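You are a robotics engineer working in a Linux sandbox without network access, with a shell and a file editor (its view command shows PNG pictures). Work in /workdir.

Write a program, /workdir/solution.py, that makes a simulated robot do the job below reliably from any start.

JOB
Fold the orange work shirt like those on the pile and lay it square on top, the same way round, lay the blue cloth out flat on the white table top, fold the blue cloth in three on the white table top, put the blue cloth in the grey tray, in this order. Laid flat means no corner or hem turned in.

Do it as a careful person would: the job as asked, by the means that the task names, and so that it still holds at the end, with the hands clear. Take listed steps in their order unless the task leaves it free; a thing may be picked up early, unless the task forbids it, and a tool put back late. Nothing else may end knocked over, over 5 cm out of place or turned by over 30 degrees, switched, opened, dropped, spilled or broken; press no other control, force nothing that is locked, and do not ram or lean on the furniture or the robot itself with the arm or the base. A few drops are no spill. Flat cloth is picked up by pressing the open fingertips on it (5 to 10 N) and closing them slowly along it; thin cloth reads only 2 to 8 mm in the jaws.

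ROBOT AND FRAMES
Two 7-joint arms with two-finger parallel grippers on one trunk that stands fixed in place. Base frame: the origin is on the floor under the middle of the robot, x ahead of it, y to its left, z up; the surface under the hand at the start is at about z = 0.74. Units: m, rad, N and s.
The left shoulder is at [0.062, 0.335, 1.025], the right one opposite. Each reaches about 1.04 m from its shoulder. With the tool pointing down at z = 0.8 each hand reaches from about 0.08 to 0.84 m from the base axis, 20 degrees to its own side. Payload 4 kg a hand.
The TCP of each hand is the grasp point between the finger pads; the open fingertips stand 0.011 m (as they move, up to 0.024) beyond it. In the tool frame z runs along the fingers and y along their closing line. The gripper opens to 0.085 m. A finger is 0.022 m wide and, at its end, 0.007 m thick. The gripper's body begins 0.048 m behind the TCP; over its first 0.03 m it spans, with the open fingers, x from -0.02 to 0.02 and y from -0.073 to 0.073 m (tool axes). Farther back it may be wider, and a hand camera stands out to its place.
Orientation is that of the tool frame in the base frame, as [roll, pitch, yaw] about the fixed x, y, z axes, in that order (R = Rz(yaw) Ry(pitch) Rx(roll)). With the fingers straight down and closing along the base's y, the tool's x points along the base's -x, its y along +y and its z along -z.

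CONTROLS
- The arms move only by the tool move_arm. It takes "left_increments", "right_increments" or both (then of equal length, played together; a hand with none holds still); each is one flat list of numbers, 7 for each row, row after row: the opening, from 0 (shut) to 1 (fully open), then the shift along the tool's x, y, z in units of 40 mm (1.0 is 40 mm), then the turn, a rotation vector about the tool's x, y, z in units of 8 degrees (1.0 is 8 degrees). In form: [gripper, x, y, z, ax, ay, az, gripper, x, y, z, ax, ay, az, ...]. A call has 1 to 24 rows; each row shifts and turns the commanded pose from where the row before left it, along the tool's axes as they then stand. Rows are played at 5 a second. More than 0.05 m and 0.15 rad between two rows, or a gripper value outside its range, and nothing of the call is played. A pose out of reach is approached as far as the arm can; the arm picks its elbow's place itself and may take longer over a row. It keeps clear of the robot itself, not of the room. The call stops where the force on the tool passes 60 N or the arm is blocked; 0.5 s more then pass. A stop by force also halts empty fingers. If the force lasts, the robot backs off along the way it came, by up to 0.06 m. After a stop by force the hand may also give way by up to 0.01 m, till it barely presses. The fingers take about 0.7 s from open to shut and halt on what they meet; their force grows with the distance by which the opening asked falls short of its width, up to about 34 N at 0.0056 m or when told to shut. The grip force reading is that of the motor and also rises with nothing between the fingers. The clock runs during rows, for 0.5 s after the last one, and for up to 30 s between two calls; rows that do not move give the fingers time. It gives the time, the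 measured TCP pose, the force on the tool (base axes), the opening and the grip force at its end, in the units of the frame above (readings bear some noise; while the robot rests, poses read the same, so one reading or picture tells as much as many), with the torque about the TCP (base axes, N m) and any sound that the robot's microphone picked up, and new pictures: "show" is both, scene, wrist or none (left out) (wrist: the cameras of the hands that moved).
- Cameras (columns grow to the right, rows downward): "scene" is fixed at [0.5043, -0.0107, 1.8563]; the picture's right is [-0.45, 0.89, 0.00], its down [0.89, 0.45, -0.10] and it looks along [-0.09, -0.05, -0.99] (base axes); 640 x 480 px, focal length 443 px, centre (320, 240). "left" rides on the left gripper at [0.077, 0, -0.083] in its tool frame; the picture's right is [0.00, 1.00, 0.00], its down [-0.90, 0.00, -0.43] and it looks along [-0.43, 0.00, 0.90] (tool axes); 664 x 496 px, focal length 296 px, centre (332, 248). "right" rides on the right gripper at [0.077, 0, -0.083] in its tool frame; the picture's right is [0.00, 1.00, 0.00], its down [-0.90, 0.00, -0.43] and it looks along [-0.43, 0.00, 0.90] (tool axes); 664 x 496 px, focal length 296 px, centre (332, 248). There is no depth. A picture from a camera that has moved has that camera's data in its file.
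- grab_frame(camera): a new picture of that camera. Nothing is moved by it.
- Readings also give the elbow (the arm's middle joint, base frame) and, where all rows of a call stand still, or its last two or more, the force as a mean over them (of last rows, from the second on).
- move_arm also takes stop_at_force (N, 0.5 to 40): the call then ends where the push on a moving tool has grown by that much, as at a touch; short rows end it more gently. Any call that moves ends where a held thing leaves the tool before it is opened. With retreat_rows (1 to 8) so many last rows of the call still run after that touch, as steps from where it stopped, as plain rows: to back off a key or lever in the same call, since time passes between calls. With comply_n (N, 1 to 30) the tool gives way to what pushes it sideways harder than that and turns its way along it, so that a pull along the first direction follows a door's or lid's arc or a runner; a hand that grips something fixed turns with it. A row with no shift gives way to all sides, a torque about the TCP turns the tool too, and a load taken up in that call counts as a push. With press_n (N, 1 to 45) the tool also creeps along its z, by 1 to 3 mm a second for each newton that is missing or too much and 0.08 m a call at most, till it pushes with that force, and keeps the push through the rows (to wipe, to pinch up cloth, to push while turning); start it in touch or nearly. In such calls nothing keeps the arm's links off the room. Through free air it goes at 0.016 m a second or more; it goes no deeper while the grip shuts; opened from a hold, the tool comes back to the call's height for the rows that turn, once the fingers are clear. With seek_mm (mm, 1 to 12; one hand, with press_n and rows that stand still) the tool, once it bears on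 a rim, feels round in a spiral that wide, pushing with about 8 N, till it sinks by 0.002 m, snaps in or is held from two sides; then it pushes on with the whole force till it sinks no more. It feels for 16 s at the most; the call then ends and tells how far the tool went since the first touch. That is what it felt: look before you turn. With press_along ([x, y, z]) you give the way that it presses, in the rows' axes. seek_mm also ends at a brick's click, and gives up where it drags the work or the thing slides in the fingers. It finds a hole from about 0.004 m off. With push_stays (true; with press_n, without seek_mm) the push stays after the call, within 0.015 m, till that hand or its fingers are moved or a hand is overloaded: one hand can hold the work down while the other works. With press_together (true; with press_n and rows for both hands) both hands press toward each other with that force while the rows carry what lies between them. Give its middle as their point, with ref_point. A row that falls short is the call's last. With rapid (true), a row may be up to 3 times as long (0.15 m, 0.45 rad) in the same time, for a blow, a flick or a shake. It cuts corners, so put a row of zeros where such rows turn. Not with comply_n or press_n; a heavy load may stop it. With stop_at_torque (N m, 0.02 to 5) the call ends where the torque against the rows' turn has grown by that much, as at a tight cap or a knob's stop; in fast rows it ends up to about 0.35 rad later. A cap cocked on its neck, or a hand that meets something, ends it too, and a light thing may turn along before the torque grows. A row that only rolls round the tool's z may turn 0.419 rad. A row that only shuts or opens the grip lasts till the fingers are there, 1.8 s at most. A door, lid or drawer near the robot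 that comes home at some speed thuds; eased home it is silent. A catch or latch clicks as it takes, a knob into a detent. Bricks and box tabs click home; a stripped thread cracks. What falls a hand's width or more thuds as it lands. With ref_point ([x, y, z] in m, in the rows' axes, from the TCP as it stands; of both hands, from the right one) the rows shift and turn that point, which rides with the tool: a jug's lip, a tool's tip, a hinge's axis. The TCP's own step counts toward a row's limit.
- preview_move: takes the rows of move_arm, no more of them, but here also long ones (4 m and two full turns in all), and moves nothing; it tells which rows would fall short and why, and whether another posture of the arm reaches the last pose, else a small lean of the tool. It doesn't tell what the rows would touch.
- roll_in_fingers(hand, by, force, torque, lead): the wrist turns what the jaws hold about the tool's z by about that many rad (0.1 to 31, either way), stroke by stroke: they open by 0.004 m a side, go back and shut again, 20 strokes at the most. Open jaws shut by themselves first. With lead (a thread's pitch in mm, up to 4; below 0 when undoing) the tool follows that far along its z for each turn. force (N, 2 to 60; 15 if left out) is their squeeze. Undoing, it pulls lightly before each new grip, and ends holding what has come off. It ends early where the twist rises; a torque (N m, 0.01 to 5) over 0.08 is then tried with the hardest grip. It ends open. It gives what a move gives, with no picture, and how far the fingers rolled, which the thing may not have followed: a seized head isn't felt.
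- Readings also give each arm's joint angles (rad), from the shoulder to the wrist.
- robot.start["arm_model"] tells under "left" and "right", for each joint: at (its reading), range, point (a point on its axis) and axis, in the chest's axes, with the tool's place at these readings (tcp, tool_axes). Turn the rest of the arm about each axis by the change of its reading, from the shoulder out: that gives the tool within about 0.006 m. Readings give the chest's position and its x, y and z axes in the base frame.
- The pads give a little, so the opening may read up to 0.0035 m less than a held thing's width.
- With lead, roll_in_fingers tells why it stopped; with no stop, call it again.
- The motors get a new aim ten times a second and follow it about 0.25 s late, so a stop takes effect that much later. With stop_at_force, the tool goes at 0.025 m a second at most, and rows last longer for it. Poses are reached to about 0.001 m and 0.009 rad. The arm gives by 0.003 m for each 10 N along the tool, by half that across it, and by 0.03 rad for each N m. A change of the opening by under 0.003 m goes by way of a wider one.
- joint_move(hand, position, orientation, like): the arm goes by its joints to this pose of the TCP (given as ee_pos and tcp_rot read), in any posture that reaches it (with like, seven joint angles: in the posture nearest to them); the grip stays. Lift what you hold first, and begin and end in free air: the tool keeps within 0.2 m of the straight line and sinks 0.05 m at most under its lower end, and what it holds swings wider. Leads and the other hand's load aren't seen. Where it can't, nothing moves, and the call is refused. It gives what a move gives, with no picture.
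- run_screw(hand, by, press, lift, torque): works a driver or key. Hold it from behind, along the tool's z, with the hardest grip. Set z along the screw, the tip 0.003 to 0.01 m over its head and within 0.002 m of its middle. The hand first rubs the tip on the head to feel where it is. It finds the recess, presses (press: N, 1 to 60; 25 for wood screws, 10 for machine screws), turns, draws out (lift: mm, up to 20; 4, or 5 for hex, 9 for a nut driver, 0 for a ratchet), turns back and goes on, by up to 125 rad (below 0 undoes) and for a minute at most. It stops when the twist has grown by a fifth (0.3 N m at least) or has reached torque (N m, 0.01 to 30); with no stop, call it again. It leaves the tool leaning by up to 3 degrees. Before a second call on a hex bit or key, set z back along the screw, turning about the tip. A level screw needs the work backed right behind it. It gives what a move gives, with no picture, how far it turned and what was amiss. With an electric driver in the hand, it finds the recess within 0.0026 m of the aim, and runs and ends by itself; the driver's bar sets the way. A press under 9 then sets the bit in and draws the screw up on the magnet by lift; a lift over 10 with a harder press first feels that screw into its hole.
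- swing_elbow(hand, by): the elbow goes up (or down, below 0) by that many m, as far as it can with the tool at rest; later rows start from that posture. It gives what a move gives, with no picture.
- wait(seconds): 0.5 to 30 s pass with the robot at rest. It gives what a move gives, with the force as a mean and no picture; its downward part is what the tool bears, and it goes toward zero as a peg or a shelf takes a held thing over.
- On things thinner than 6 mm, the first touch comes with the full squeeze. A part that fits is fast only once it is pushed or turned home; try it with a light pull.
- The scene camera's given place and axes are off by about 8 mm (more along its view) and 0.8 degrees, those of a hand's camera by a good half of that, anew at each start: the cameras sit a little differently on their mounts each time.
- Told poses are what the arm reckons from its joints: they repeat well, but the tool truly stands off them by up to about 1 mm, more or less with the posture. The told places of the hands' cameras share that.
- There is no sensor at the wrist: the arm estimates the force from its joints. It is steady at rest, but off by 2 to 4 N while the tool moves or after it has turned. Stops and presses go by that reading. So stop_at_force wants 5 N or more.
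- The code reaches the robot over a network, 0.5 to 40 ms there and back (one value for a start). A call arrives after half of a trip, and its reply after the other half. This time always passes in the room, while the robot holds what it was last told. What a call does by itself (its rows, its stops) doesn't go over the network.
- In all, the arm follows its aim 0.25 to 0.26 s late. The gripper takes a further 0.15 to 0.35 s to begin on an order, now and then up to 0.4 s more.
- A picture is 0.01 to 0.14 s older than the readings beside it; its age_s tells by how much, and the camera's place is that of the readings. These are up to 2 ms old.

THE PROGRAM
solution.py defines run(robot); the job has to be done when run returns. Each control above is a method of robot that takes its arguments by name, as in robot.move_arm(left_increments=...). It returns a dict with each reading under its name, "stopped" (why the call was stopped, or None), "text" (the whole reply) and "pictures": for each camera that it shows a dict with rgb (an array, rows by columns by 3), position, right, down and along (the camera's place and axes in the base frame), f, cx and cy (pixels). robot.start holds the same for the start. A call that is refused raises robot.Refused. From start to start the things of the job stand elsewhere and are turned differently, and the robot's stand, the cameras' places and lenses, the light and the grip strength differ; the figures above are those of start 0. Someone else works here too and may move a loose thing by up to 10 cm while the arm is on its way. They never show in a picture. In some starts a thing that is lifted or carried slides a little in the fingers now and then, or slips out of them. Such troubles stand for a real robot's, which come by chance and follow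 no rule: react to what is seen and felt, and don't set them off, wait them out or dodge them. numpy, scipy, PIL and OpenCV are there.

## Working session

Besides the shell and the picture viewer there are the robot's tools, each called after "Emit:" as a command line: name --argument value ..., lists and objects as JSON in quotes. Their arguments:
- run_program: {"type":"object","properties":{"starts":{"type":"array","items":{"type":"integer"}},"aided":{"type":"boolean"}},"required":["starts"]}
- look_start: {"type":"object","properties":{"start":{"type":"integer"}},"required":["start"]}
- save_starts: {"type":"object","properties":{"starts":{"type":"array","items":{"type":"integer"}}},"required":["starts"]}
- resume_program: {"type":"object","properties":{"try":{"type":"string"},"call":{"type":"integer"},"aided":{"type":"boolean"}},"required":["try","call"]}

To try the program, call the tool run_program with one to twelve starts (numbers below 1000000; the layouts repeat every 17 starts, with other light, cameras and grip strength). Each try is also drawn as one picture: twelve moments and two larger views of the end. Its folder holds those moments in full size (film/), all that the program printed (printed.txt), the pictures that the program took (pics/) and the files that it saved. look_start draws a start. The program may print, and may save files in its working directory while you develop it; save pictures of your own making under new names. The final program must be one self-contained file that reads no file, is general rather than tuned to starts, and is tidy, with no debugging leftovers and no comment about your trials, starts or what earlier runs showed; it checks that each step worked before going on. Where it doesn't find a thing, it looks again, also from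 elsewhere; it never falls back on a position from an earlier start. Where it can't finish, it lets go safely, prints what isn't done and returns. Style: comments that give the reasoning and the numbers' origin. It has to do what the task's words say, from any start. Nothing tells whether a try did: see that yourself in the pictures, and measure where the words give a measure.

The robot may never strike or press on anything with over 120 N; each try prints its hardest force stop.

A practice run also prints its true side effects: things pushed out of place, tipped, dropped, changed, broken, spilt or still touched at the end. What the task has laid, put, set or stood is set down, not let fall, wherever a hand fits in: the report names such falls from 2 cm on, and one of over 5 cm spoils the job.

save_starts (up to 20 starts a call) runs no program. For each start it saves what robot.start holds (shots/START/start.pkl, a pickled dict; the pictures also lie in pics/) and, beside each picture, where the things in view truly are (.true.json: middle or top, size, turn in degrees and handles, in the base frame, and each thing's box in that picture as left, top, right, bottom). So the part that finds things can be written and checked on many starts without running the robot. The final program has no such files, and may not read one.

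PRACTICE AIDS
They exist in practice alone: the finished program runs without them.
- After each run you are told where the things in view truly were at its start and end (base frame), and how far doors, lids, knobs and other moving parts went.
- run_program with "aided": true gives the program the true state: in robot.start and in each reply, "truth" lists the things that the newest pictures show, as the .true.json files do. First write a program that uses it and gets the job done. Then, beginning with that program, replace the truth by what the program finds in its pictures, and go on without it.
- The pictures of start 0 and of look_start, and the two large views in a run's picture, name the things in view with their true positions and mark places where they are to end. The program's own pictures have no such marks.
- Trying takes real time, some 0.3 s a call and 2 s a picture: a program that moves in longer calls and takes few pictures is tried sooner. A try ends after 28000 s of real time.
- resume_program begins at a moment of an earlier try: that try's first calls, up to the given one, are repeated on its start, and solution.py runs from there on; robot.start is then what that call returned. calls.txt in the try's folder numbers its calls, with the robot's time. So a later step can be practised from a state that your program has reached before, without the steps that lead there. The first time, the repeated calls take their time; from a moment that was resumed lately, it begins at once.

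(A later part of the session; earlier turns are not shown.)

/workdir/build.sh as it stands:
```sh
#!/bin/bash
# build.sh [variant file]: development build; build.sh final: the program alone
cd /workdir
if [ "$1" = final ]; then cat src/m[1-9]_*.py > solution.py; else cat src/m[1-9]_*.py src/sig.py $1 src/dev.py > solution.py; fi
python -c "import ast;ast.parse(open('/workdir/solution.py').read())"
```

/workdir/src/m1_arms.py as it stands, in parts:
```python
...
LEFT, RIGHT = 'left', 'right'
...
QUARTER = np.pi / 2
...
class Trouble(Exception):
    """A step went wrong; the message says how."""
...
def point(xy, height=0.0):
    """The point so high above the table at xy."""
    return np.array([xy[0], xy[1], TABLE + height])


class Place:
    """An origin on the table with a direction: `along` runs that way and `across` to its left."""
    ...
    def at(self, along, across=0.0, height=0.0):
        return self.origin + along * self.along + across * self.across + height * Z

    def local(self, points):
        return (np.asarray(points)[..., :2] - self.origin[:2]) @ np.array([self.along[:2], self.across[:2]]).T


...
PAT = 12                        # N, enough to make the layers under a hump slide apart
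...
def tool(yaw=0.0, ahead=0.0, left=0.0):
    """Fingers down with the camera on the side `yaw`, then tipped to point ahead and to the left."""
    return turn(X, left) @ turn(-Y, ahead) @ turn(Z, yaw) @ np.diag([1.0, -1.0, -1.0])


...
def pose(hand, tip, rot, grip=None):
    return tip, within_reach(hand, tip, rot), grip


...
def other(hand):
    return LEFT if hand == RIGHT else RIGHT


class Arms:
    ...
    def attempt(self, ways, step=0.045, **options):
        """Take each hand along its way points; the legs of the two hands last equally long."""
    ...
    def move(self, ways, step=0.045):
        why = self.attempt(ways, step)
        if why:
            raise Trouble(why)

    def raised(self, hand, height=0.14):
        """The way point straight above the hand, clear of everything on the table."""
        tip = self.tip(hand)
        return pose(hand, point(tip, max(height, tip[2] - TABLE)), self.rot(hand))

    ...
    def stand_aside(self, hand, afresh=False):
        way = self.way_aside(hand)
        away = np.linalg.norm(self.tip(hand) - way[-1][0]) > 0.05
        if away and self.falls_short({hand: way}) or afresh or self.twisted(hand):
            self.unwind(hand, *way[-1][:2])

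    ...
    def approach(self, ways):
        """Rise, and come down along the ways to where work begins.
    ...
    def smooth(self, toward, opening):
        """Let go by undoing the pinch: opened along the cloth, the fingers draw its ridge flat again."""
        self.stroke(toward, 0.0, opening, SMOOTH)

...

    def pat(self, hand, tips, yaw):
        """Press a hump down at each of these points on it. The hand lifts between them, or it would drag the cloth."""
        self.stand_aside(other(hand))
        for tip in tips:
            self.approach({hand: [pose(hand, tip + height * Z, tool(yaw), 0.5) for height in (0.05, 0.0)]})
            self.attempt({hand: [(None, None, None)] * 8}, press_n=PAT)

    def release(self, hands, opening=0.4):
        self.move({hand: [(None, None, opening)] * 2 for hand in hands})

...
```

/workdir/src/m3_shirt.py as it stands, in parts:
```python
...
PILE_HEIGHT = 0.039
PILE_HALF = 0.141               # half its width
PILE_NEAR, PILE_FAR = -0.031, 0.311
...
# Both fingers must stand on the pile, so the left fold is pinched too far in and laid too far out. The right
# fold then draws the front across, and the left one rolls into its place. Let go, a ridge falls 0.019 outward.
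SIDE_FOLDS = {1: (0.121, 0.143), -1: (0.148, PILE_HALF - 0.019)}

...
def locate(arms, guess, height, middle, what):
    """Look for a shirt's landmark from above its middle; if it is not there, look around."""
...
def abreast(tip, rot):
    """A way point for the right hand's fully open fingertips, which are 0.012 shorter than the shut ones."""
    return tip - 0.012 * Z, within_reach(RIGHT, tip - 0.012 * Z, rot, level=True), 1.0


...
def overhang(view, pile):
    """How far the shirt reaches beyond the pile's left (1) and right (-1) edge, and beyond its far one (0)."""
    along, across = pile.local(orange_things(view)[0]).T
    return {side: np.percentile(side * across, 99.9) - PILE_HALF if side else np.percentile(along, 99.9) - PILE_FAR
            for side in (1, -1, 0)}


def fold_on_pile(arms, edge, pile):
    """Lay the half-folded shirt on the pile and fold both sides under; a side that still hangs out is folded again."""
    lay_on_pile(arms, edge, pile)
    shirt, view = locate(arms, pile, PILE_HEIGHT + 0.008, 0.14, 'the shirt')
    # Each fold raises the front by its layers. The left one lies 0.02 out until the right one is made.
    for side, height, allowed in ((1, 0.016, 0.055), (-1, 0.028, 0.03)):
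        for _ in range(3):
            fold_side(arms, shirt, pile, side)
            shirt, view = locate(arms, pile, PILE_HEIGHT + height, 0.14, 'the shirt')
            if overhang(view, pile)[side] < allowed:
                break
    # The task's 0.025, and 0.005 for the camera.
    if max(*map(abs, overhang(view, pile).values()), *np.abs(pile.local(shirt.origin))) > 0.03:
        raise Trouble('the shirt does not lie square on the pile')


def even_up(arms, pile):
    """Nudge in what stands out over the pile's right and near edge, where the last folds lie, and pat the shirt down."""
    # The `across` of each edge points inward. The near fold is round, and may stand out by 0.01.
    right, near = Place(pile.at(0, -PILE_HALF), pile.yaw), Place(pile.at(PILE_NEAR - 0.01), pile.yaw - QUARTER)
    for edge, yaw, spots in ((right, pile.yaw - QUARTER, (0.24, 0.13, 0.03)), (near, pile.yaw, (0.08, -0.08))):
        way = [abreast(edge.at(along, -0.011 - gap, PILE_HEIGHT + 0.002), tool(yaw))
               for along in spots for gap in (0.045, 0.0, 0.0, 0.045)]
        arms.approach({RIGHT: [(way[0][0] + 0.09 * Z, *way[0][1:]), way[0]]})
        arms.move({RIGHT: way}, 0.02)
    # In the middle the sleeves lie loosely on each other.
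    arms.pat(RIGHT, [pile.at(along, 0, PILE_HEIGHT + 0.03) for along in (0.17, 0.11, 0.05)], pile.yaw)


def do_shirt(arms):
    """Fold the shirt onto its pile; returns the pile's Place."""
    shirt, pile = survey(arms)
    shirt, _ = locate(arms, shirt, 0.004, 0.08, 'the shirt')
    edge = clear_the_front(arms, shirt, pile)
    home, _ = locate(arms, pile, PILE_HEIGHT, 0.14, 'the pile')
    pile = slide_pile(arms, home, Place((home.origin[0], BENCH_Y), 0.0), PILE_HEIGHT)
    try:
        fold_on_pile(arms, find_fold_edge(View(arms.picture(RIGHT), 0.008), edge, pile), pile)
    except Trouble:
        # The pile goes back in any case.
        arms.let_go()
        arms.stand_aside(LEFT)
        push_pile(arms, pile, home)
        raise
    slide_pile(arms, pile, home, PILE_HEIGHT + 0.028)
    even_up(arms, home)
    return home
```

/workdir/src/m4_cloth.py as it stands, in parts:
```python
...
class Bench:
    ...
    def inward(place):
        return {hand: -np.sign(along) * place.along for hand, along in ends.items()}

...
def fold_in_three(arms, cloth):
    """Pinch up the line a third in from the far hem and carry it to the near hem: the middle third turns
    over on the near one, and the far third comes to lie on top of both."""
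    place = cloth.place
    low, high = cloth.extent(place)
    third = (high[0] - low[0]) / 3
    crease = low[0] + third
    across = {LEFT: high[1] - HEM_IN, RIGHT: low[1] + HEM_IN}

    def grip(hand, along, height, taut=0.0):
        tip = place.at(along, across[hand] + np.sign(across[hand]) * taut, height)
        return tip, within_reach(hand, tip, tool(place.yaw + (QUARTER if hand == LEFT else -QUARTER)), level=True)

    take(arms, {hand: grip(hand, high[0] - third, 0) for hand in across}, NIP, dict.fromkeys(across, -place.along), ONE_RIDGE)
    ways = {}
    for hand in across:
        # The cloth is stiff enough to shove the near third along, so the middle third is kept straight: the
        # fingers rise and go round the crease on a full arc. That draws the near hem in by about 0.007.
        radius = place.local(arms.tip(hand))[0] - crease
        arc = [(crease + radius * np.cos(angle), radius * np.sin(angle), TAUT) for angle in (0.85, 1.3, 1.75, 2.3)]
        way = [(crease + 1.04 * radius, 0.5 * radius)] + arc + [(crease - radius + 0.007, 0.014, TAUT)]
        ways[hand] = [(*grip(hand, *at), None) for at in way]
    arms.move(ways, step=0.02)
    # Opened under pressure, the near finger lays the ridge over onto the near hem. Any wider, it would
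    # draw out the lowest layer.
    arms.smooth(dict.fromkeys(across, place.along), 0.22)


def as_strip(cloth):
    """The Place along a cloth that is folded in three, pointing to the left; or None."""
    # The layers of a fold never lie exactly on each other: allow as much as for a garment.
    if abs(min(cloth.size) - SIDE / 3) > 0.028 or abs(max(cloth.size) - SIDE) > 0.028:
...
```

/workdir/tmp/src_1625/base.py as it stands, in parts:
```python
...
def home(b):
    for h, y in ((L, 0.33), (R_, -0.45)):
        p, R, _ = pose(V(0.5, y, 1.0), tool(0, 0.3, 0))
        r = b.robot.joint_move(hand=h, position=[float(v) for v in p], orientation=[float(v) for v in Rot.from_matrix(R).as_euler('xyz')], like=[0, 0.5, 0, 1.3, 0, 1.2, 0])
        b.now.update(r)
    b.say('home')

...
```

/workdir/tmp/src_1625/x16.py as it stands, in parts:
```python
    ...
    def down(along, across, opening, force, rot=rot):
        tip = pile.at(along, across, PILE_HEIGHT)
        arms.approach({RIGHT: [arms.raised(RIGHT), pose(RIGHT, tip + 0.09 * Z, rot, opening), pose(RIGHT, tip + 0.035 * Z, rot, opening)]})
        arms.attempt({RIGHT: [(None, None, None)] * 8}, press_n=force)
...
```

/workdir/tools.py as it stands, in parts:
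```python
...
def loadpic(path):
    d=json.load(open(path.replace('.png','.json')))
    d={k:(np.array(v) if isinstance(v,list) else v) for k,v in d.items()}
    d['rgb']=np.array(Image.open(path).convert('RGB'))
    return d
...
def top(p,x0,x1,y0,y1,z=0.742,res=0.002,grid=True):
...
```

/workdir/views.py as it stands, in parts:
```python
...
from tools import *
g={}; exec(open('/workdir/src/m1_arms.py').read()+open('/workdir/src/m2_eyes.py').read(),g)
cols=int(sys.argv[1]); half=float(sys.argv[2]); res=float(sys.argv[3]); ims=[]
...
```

View /workdir/tmp/m.jpg

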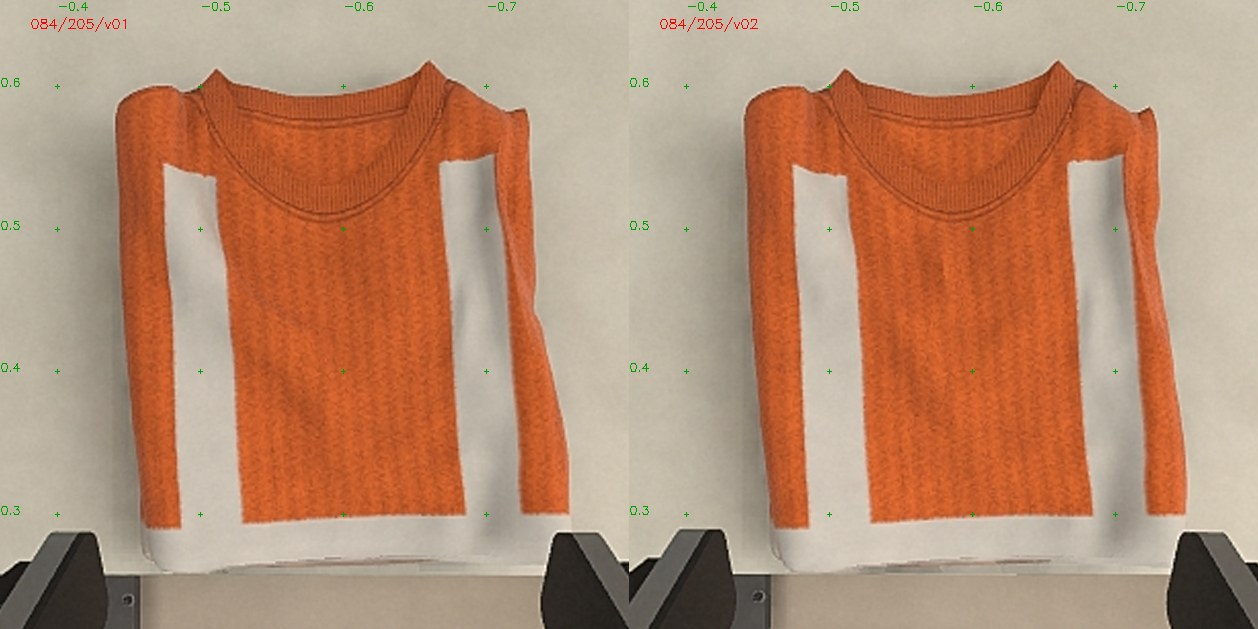

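```bash
cd /workdir && python - <<'E'
import glob,numpy as np,cv2
from tools import *
g={}; exec(open('/workdir/solution.py').read(),g)
ims=[]
for s,k in (('207','103'),('204','242'),('210','139'),('209','125')):
    p=loadpic(glob.glob(f'runs/083_start{s}/pics/{k}_*.png')[0]); c=g['Cloth'](g['find_cloth'](g['View'](p))).place.origin[:2]
    im=top(p,c[0]-0.16,c[0]+0.16,c[1]-0.16,c[1]+0.16,z=0.745,res=0.00066)
    ims.append(np.clip(cv2.resize(im,(480,480))*1.5,0,255).astype('u1'))
cv2.imwrite('tmp/m.jpg',np.hstack(ims))
E
sed -n '72,84p' runs/083_start207/calls.txt; uptime
```

```text
72 236.2 s move_arm
73 239.5 s move_arm
74 242.6 s move_arm
75 245.1 s move_arm
76 249.2 s move_arm
77 249.2 s grab_frame
78 252.0 s move_arm
79 252.0 s grab_frame
80 254.7 s move_arm
81 256.4 s move_arm
82 257.3 s move_arm
83 260.4 s move_arm
84 261.7 s move_arm
 18:00:49 up 19:05,  0 users,  load average: 0.03, 0.03, 0.00
```

View /workdir/tmp/m.jpg

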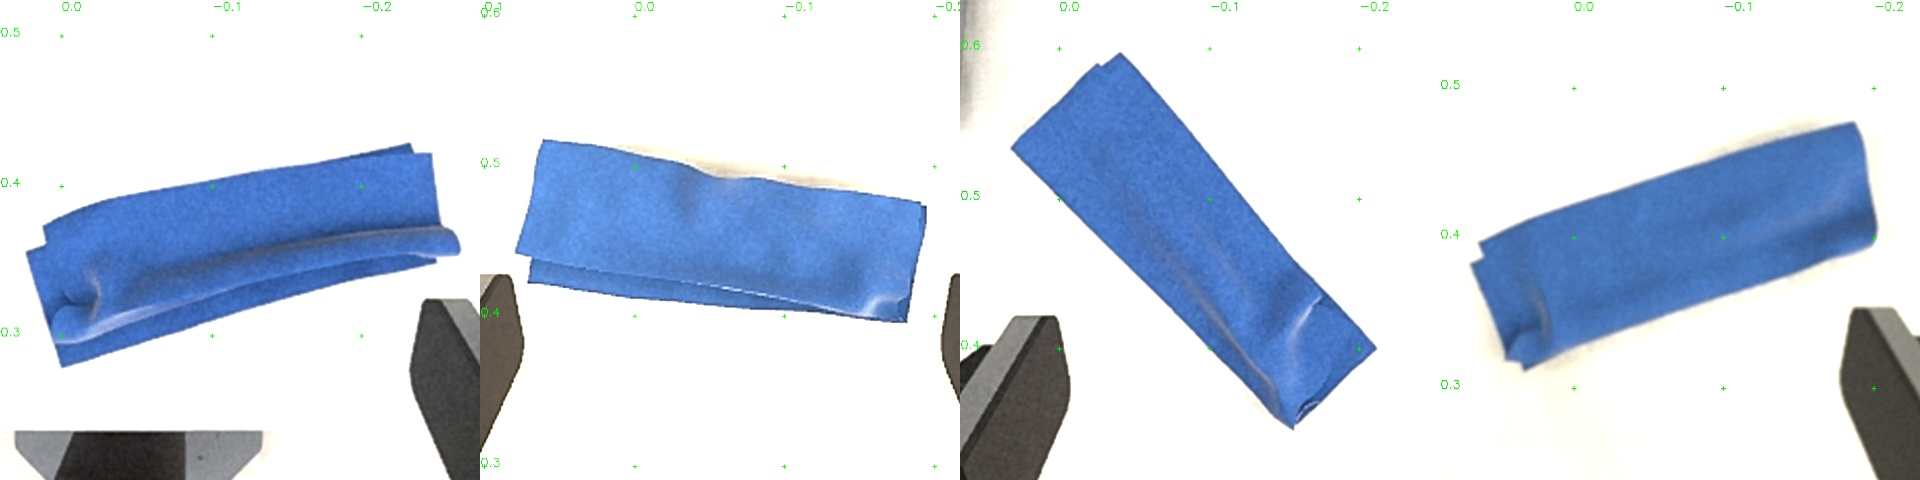

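```bash
cd /workdir && python - <<'E'
s=open('src/m3_shirt.py').read()
old=s[s.index("    # The task's 0.025, and 0.005 for the camera."):s.index("def do_shirt")]
new='''

def even_up(arms, pile):
    """Nudge in what stands out over the pile's right and near edge, where the folds are loosest, and pat the shirt down."""
    # The `across` of each edge points inward.
    right, near = Place(pile.at(0, -PILE_HALF), pile.yaw), Place(pile.at(PILE_NEAR), pile.yaw - QUARTER)
    for edge, yaw, spots in ((right, pile.yaw - QUARTER, (0.24, 0.13, 0.03)), (near, pile.yaw, (0.08, -0.08))):
        # A fold springs back by about 0.01, so the fingers go a little over the edge, just above the shirt beneath.
        way = [abreast(edge.at(along, -0.011 - gap, PILE_HEIGHT + 0.004), tool(yaw))
               for along in spots for gap in (0.045, -0.003, -0.003, 0.045)]
        arms.approach({RIGHT: [(way[0][0] + 0.09 * Z, *way[0][1:]), way[0]]})
        arms.move({RIGHT: way}, 0.025)
    # In the middle the sleeves lie loosely on each other.
    arms.pat(RIGHT, [pile.at(along, 0, PILE_HEIGHT + 0.03) for along in (0.17, 0.11, 0.05)], pile.yaw)


'''
s=s.replace(old,new)
s=s.replace('''    even_up(arms, home)
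    return home''','''    even_up(arms, home)
    shirt, view = locate(arms, home, PILE_HEIGHT + 0.02, 0.1, 'the shirt')
    # The task's 0.025, and 0.005 for the camera.
    if max(*map(abs, overhang(view, home).values()), *np.abs(home.local(shirt.origin))) > 0.03:
        raise Trouble('the shirt does not lie square on the pile')
    return home''')
s=s.replace("Let go, a ridge falls 0.019 outward.","Let go, a ridge falls 0.022 outward.").replace("PILE_HALF - 0.019)","PILE_HALF - 0.022)")
open('src/m3_shirt.py','w').write(s)

s=open('src/m1_arms.py').read()
old=s[s.index("    def pat(self"):s.index("    def release(self")]
new='''    def pat(self, hand, tips, yaw, aslant=0 * Z):
        """Press a hump down at each of these points on it, coming from the side `aslant`.

        The hand lifts between the points, or it would drag the cloth.
        """
        self.stand_aside(other(hand))
        for tip in tips:
            self.approach({hand: [pose(hand, tip + height * (Z + aslant), tool(yaw), 0.5) for height in (0.05, 0.0)]})
            self.attempt({hand: [(None, None, None)] * 8}, press_n=PAT)

'''
s=s.replace(old,new)
open('src/m1_arms.py','w').write(s)

s=open('src/m4_cloth.py').read()
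s=s.replace('''    arms.smooth(dict.fromkeys(across, place.along), 0.22)
''','''    arms.smooth(dict.fromkeys(across, place.along), 0.22)
    # Between the hands the ridge may still stand, so it is patted over the same way.
    arms.move({hand: [arms.raised(hand)] for hand in across})
    tips = [place.at(low[0] + 0.022, side * 0.065, 0.018) for side in (1, -1)]
    arms.pat(LEFT, tips, place.yaw, place.along)
''')
open('src/m4_cloth.py','w').write(s)
E
./build.sh final; sed -n '/^def fold_on_pile/,/^# ---/p' solution.py; python - <<'E'
exec(open('/workdir/solution.py').read())
# lean of the pats over the range of fold places
for x,y in ((0.27,0.1),(0.27,-0.2),(0.35,-0.28),(0.5,-0.25),(0.3,0.15)):
    r=pose(LEFT,point((x,y),0.018),tool(0))[1]; print(x,y,np.degrees(np.arccos(-r[2,2])).round(1),r[2].round(2))
for hem,cy in ((0.228,-0.15),(0.228,-0.35),(0.328,-0.2),(0.278,-0.35)):
    p=Place((hem+0.016,cy-0.441),0.03)
    print([np.degrees(np.arccos(-abreast(p.at(a,c,0.043),tool(y))[1][2,2])).round(0) for a,c,y in ((0.24,-0.2,-1.57),(0.03,-0.15,-1.57),(-0.087,-0.08,0),(-0.087,0.08,0),(-0.04,0.08,0))])
E
```

```text
def fold_on_pile(arms, edge, pile):
    """Lay the half-folded shirt on the pile and fold both sides under; a side that still hangs out is folded again."""
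    lay_on_pile(arms, edge, pile)
    shirt, view = locate(arms, pile, PILE_HEIGHT + 0.008, 0.14, 'the shirt')
    # Each fold raises the front by its layers. The left one lies 0.02 out until the right one is made.
    for side, height, allowed in ((1, 0.016, 0.055), (-1, 0.028, 0.03)):
        for _ in range(3):
            fold_side(arms, shirt, pile, side)
            shirt, view = locate(arms, pile, PILE_HEIGHT + height, 0.14, 'the shirt')
            if overhang(view, pile)[side] < allowed:
                break


def even_up(arms, pile):
    """Nudge in what stands out over the pile's right and near edge, where the folds are loosest, and pat the shirt down."""
    # The `across` of each edge points inward.
    right, near = Place(pile.at(0, -PILE_HALF), pile.yaw), Place(pile.at(PILE_NEAR), pile.yaw - QUARTER)
    for edge, yaw, spots in ((right, pile.yaw - QUARTER, (0.24, 0.13, 0.03)), (near, pile.yaw, (0.08, -0.08))):
        # A fold springs back by about 0.01, so the fingers go a little over the edge, just above the shirt beneath.
        way = [abreast(edge.at(along, -0.011 - gap, PILE_HEIGHT + 0.004), tool(yaw))
               for along in spots for gap in (0.045, -0.003, -0.003, 0.045)]
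        arms.approach({RIGHT: [(way[0][0] + 0.09 * Z, *way[0][1:]), way[0]]})
        arms.move({RIGHT: way}, 0.025)
    # In the middle the sleeves lie loosely on each other.
    arms.pat(RIGHT, [pile.at(along, 0, PILE_HEIGHT + 0.03) for along in (0.17, 0.11, 0.05)], pile.yaw)


def do_shirt(arms):
    """Fold the shirt onto its pile; returns the pile's Place."""
    shirt, pile = survey(arms)
    shirt, _ = locate(arms, shirt, 0.004, 0.08, 'the shirt')
    edge = clear_the_front(arms, shirt, pile)
    home, _ = locate(arms, pile, PILE_HEIGHT, 0.14, 'the pile')
    pile = slide_pile(arms, home, Place((home.origin[0], BENCH_Y), 0.0), PILE_HEIGHT)
    try:
        fold_on_pile(arms, find_fold_edge(View(arms.picture(RIGHT), 0.008), edge, pile), pile)
    except Trouble:
        # The pile goes back in any case.
        arms.let_go()
        arms.stand_aside(LEFT)
        push_pile(arms, pile, home)
        raise
    slide_pile(arms, pile, home, PILE_HEIGHT + 0.028)
    even_up(arms, home)
    shirt, view = locate(arms, home, PILE_HEIGHT + 0.02, 0.1, 'the shirt')
    # The task's 0.025, and 0.005 for the camera.
    if max(*map(abs, overhang(view, home).values()), *np.abs(home.local(shirt.origin))) > 0.03:
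        raise Trouble('the shirt does not lie square on the pile')
    return home


# ---------------------------------------------------------------- the blue cloth
0.27 0.1 0.0 [ 0.  0. -1.]
0.27 -0.2 0.0 [ 0.  0. -1.]
0.35 -0.28 0.0 [ 0.  0. -1.]
0.5 -0.25 3.4 [ 0.04  0.05 -1.  ]
0.3 0.15 0.0 [ 0.  0. -1.]
[np.float64(0.0), np.float64(0.0), np.float64(0.0), np.float64(19.0), np.float64(10.0)]
[np.float64(16.0), np.float64(0.0), np.float64(0.0), np.float64(0.0), np.float64(0.0)]
[np.float64(6.0), np.float64(0.0), np.float64(0.0), np.float64(0.0), np.float64(0.0)]
[np.float64(23.0), np.float64(0.0), np.float64(0.0), np.float64(0.0), np.float64(0.0)]
```

```bash
cd /workdir && sed -i 's/for gap in (0.045, -0.003, -0.003, 0.045)/for gap in (0.04, -0.003, -0.003, 0.04)/; s/"""Nudge in what stands out over the pile.s right and near edge, where the folds are loosest, and pat the shirt down."""/"""Nudge in what stands out over the right and the near edge, where the folds are loosest; pat the shirt down."""/' src/m3_shirt.py && ./build.sh final && cp -r src tmp/src_1805
```

```text
(no output)
```

Emit:
run_program --starts '[213,214,216,218]' --aided false

```text
start 213: the program ran to its end; ended at 215 s after 65 calls; force stops 0; side effects: none; picture: runs/085_start213/film.png
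truly, at the start (base frame, m): orange work shirt middle [0.645, -0.3, 0.742], its own corners (two of the hem, then the upper outer ends) [[0.278, -0.051, 0.742], [0.278, -0.549, 0.742], [0.827, -0.662, 0.741], [0.827, 0.062, 0.741]], the middle of its top edge [0.959, -0.3, 0.742], 100% lying open; blue cloth middle [0.419, 0.107, 0.753], its own corners [[0.337, 0.182, 0.742], [0.384, 0.105, 0.741], [0.396, -0.016, 0.741], [0.552, 0.087, 0.741]], 43% lying open; white table top top [0.63, -0.3, 0.74], turned -90.0 degrees; wash tray top [0.661, 0.291, 0.744], turned -87.0 degrees; grey tray middle [0.661, 0.291, 0.757], turned -87.0 degrees
truly, at the end (base frame, m): orange work shirt middle [0.426, -0.721, 0.781], its own corners (two of the hem, then the upper outer ends) [[0.573, -0.647, 0.781], [0.535, -0.897, 0.757], [0.511, -0.911, 0.741], [0.479, -0.75, 0.78]], the middle of its top edge [0.605, -0.647, 0.781], 36% lying open; blue cloth middle [0.415, 0.107, 0.752], its own corners [[0.337, 0.182, 0.742], [0.384, 0.104, 0.741], [0.379, -0.016, 0.741], [0.549, 0.085, 0.741]], 44% lying open; white table top top [0.63, -0.3, 0.74], turned -90.0 degrees; wash tray top [0.661, 0.291, 0.744], turned -87.0 degrees; folded orange work shirt middle [0.45, -0.73, 0.749], turned -91.0 degrees; grey tray middle [0.661, 0.291, 0.757], turned -87.0 degrees
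Not done: the shirt is not folded on its pile, and the cloth is not begun (a hand could not reach its place).

start 214: the program ran to its end; ended at 473 s after 162 calls; force stops 0; side effects: none; picture: runs/085_start214/film.png
truly, at the start (base frame, m): orange work shirt middle [0.595, -0.25, 0.742], its own corners (two of the hem, then the upper outer ends) [[0.228, -0.001, 0.742], [0.228, -0.499, 0.742], [0.777, -0.612, 0.741], [0.777, 0.112, 0.741]], the middle of its top edge [0.909, -0.25, 0.742], 100% lying open; blue cloth middle [0.368, 0.157, 0.754], its own corners [[0.287, 0.232, 0.742], [0.334, 0.155, 0.741], [0.346, 0.034, 0.741], [0.442, 0.134, 0.787]], 39% lying open; white table top top [0.58, -0.25, 0.74], turned -90.0 degrees; wash tray top [0.53, 0.23, 0.744], turned -90.0 degrees; grey tray middle [0.53, 0.23, 0.757], turned -90.0 degrees; folded orange work shirt middle [0.387, -0.686, 0.769], turned -89.0 degrees
truly, at the end (base frame, m): orange work shirt middle [0.363, -0.689, 0.792], its own corners (two of the hem, then the upper outer ends) [[0.395, -0.687, 0.786], [0.507, -0.713, 0.781], [0.407, -0.639, 0.788], [0.426, -0.724, 0.78]], the middle of its top edge [0.55, -0.679, 0.781], 29% lying open; blue cloth middle [0.525, -0.127, 0.742], its own corners [[0.396, 0.001, 0.745], [0.404, -0.262, 0.741], [0.641, -0.261, 0.741], [0.655, 0.0, 0.742]], 96% lying open; white table top top [0.58, -0.25, 0.74], turned -90.0 degrees; wash tray top [0.53, 0.23, 0.744], turned -90.0 degrees; grey tray middle [0.53, 0.23, 0.757], turned -90.0 degrees
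Trying again: stopped in row 8 (left hand): the held thing left the tool; the commanded pose is now the measured one
Trying again: stopped in row 3 (left hand): the held thing left the tool; the commanded pose is now the measured one
Trying again: stopped in row 3 (left hand): the held thing left the tool; the commanded pose is now the measured one
Not done: the cloth is not folded in the tray (three tries have failed).

start 216: the program ran to its end; ended at 448 s after 155 calls; force stops 0; side effects: none; picture: runs/085_start216/film.png
truly, at the start (base frame, m): orange work shirt middle [0.595, -0.3, 0.742], its own corners (two of the hem, then the upper outer ends) [[0.228, -0.051, 0.742], [0.228, -0.549, 0.742], [0.777, -0.662, 0.741], [0.777, 0.062, 0.741]], the middle of its top edge [0.909, -0.3, 0.742], 100% lying open; blue cloth middle [0.369, 0.107, 0.753], its own corners [[0.287, 0.182, 0.742], [0.334, 0.105, 0.741], [0.346, -0.016, 0.741], [0.502, 0.087, 0.741]], 43% lying open; white table top top [0.58, -0.3, 0.74], turned -90.0 degrees; wash tray top [0.685, 0.262, 0.744], turned -178.0 degrees; grey tray middle [0.685, 0.262, 0.757], turned -178.0 degrees
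truly, at the end (base frame, m): orange work shirt middle [0.374, -0.73, 0.79], its own corners (two of the hem, then the upper outer ends) [[0.535, -0.676, 0.781], [0.49, -0.74, 0.781], [0.409, -0.682, 0.795], [0.438, -0.763, 0.78]], the middle of its top edge [0.56, -0.727, 0.781], 29% lying open; blue cloth middle [0.676, 0.272, 0.748], its own corners [[0.544, 0.245, 0.75], [0.71, 0.304, 0.78], [0.809, 0.304, 0.745], [0.572, 0.3, 0.745]], 35% lying open; white table top top [0.58, -0.3, 0.74], turned -90.0 degrees; wash tray top [0.689, 0.268, 0.744], turned -177.0 degrees; grey tray middle [0.689, 0.268, 0.757], turned -177.0 degrees; folded orange work shirt middle [0.391, -0.729, 0.769], turned -88.0 degrees; folded orange work shirt middle [0.407, -0.727, 0.749], turned -89.0 degrees

start 218: the program ran to its end; ended at 487 s after 160 calls; force stops 0; side effects: none; picture: runs/085_start218/film.png
truly, at the start (base frame, m): orange work shirt middle [0.595, -0.15, 0.742], its own corners (two of the hem, then the upper outer ends) [[0.228, 0.099, 0.742], [0.228, -0.399, 0.742], [0.777, -0.512, 0.741], [0.777, 0.212, 0.741]], the middle of its top edge [0.909, -0.15, 0.742], 100% lying open; blue cloth middle [0.369, 0.257, 0.753], its own corners [[0.287, 0.332, 0.742], [0.334, 0.255, 0.741], [0.346, 0.134, 0.741], [0.502, 0.237, 0.741]], 43% lying open; white table top top [0.58, -0.15, 0.74], turned -90.0 degrees; wash tray top [0.677, 0.355, 0.744], turned -176.0 degrees; grey tray middle [0.677, 0.355, 0.757], turned -176.0 degrees
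truly, at the end (base frame, m): orange work shirt middle [0.364, -0.594, 0.789], its own corners (two of the hem, then the upper outer ends) [[0.522, -0.529, 0.781], [0.485, -0.623, 0.78], [0.405, -0.559, 0.785], [0.42, -0.638, 0.78]], the middle of its top edge [0.548, -0.582, 0.781], 30% lying open; blue cloth middle [0.698, 0.356, 0.752], its own corners [[0.823, 0.41, 0.745], [0.578, 0.359, 0.745], [0.572, 0.282, 0.745], [0.832, 0.321, 0.751]], 37% lying open; white table top top [0.58, -0.15, 0.74], turned -90.0 degrees; wash tray top [0.678, 0.352, 0.744], turned -175.0 degrees; folded orange work shirt middle [0.392, -0.587, 0.769], turned -87.0 degrees; folded orange work shirt middle [0.408, -0.585, 0.749], turned -89.0 degrees; grey tray middle [0.678, 0.352, 0.757], turned -175.0 degrees
```

```bash
cd /workdir; python check.py 085 214 216 218; cp tmp/m.jpg tmp/m1.jpg; cat runs/085_start213/calls.txt | tr '\n' ';' | sed 's/ s move_arm/m/g; s/ s grab_frame/G/g'; ls runs/085_start213/pics | grep png | tr '\n' ' '; python steps.py 085 213 214 216 218; ls -la --time-style=full-iso runs/085_start*/film.png
```

```text
214: [190 0.269x0.271 miss 0.007 dent 0.003] [190 0.269x0.271 miss 0.007 dent 0.003] [190 0.269x0.271 miss 0.007 dent 0.003] 
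216: [127 0.268x0.269 miss 0.009 dent 0.004] [140 0.097x0.276 miss 0.010 dent 0.003] [192 0.098x0.276 miss 0.013 dent 0.005] 
218: [137 0.265x0.267 miss 0.009 dent 0.003] [154 0.102x0.271 miss 0.015 dent 0.006] [197 0.106x0.276 miss 0.009 dent 0.006] 
1 9.2 s joint_move;2 15.0 s joint_move;3 15.1G;4 17.7m;5 17.8G;6 22.3m;7 27.6m;8 37.4m;9 40.5m;10 44.4m;11 46.7m;12 50.6m;13 50.6G;14 54.3m;15 57.6m;16 59.8m;17 64.7m;18 69.0m;19 69.0G;20 69.2G;21 73.8m;22 78.1m;23 82.8m;24 87.1m;25 92.2m;26 93.8m;27 98.5m;28 98.5G;29 102.7m;30 104.0m;31 108.3m;32 118.1 s joint_move;33 121.2m;34 123.6 s joint_move;35 128.5m;36 138.9m;37 141.5m;38 144.2m;39 149.5m;40 150.8m;41 154.3m;42 157.7m;43 159.2m;44 162.9m;45 162.9G;46 164.8m;47 164.8G;48 168.8m;49 172.1m;50 173.4m;51 179.3m;52 181.3 s joint_move;53 182.8m;54 184.0 s joint_move;55 187.6m;56 190.2m;57 191.1m;58 192.3m;59 198.2m;60 201.7m;61 205.0m;62 207.1m;63 212.2m;64 213.1m;65 215.2m;000_left.png 000_right.png 000_scene.png 005_right.png 007_right.png 020_right.png 028_right.png 029_right.png 041_right.png 064_right.png 066_right.png 213 pile [ 0.283 -0.202] 3.0 | [ 0.021 -0.018] 2.4 L0.108 R0.113 F0.012 | [0.014 0.051] 2.9 L0.027 R0.061 F0.006 | [0.023 0.052] 1.5 L0.016 R0.070 F0.008
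214 pile [ 0.233 -0.209] 2.9 | [-0.013 -0.02 ] 1.0 L0.124 R0.129 F0.005 | [0.002 0.063] -3.7 L0.008 R0.077 F0.002 | [0.003 0.06 ] -2.8 L0.008 R0.069 F-0.001 | [ 0.007 -0.001] 0.0 L0.006 R0.001 F0.003
216 pile [ 0.23  -0.208] 2.9 | [ 0.    -0.017] 1.7 L0.095 R0.131 F0.022 | [0.008 0.053] 0.0 L0.023 R0.080 F0.017 | [0.003 0.002] -1.1 L0.008 R-0.001 F0.007
218 pile [ 0.232 -0.219] 4.1 | [ 0.003 -0.019] 0.3 L0.102 R0.130 F0.013 | [0.009 0.058] 1.0 L0.017 R0.077 F0.003 | [-0.003  0.006] -0.7 L0.008 R0.009 F-0.005
-rw-r--r-- 1 agent agent 1398160 1970-01-01 00:00:00.000000000 +0000 runs/085_start213/film.png
-rw-r--r-- 1 agent agent 1323640 1970-01-01 00:00:00.000000000 +0000 runs/085_start214/film.png
-rw-r--r-- 1 agent agent 1352997 1970-01-01 00:00:00.000000000 +0000 runs/085_start216/film.png
-rw-r--r-- 1 agent agent 1351002 1970-01-01 00:00:00.000000000 +0000 runs/085_start218/film.png
```

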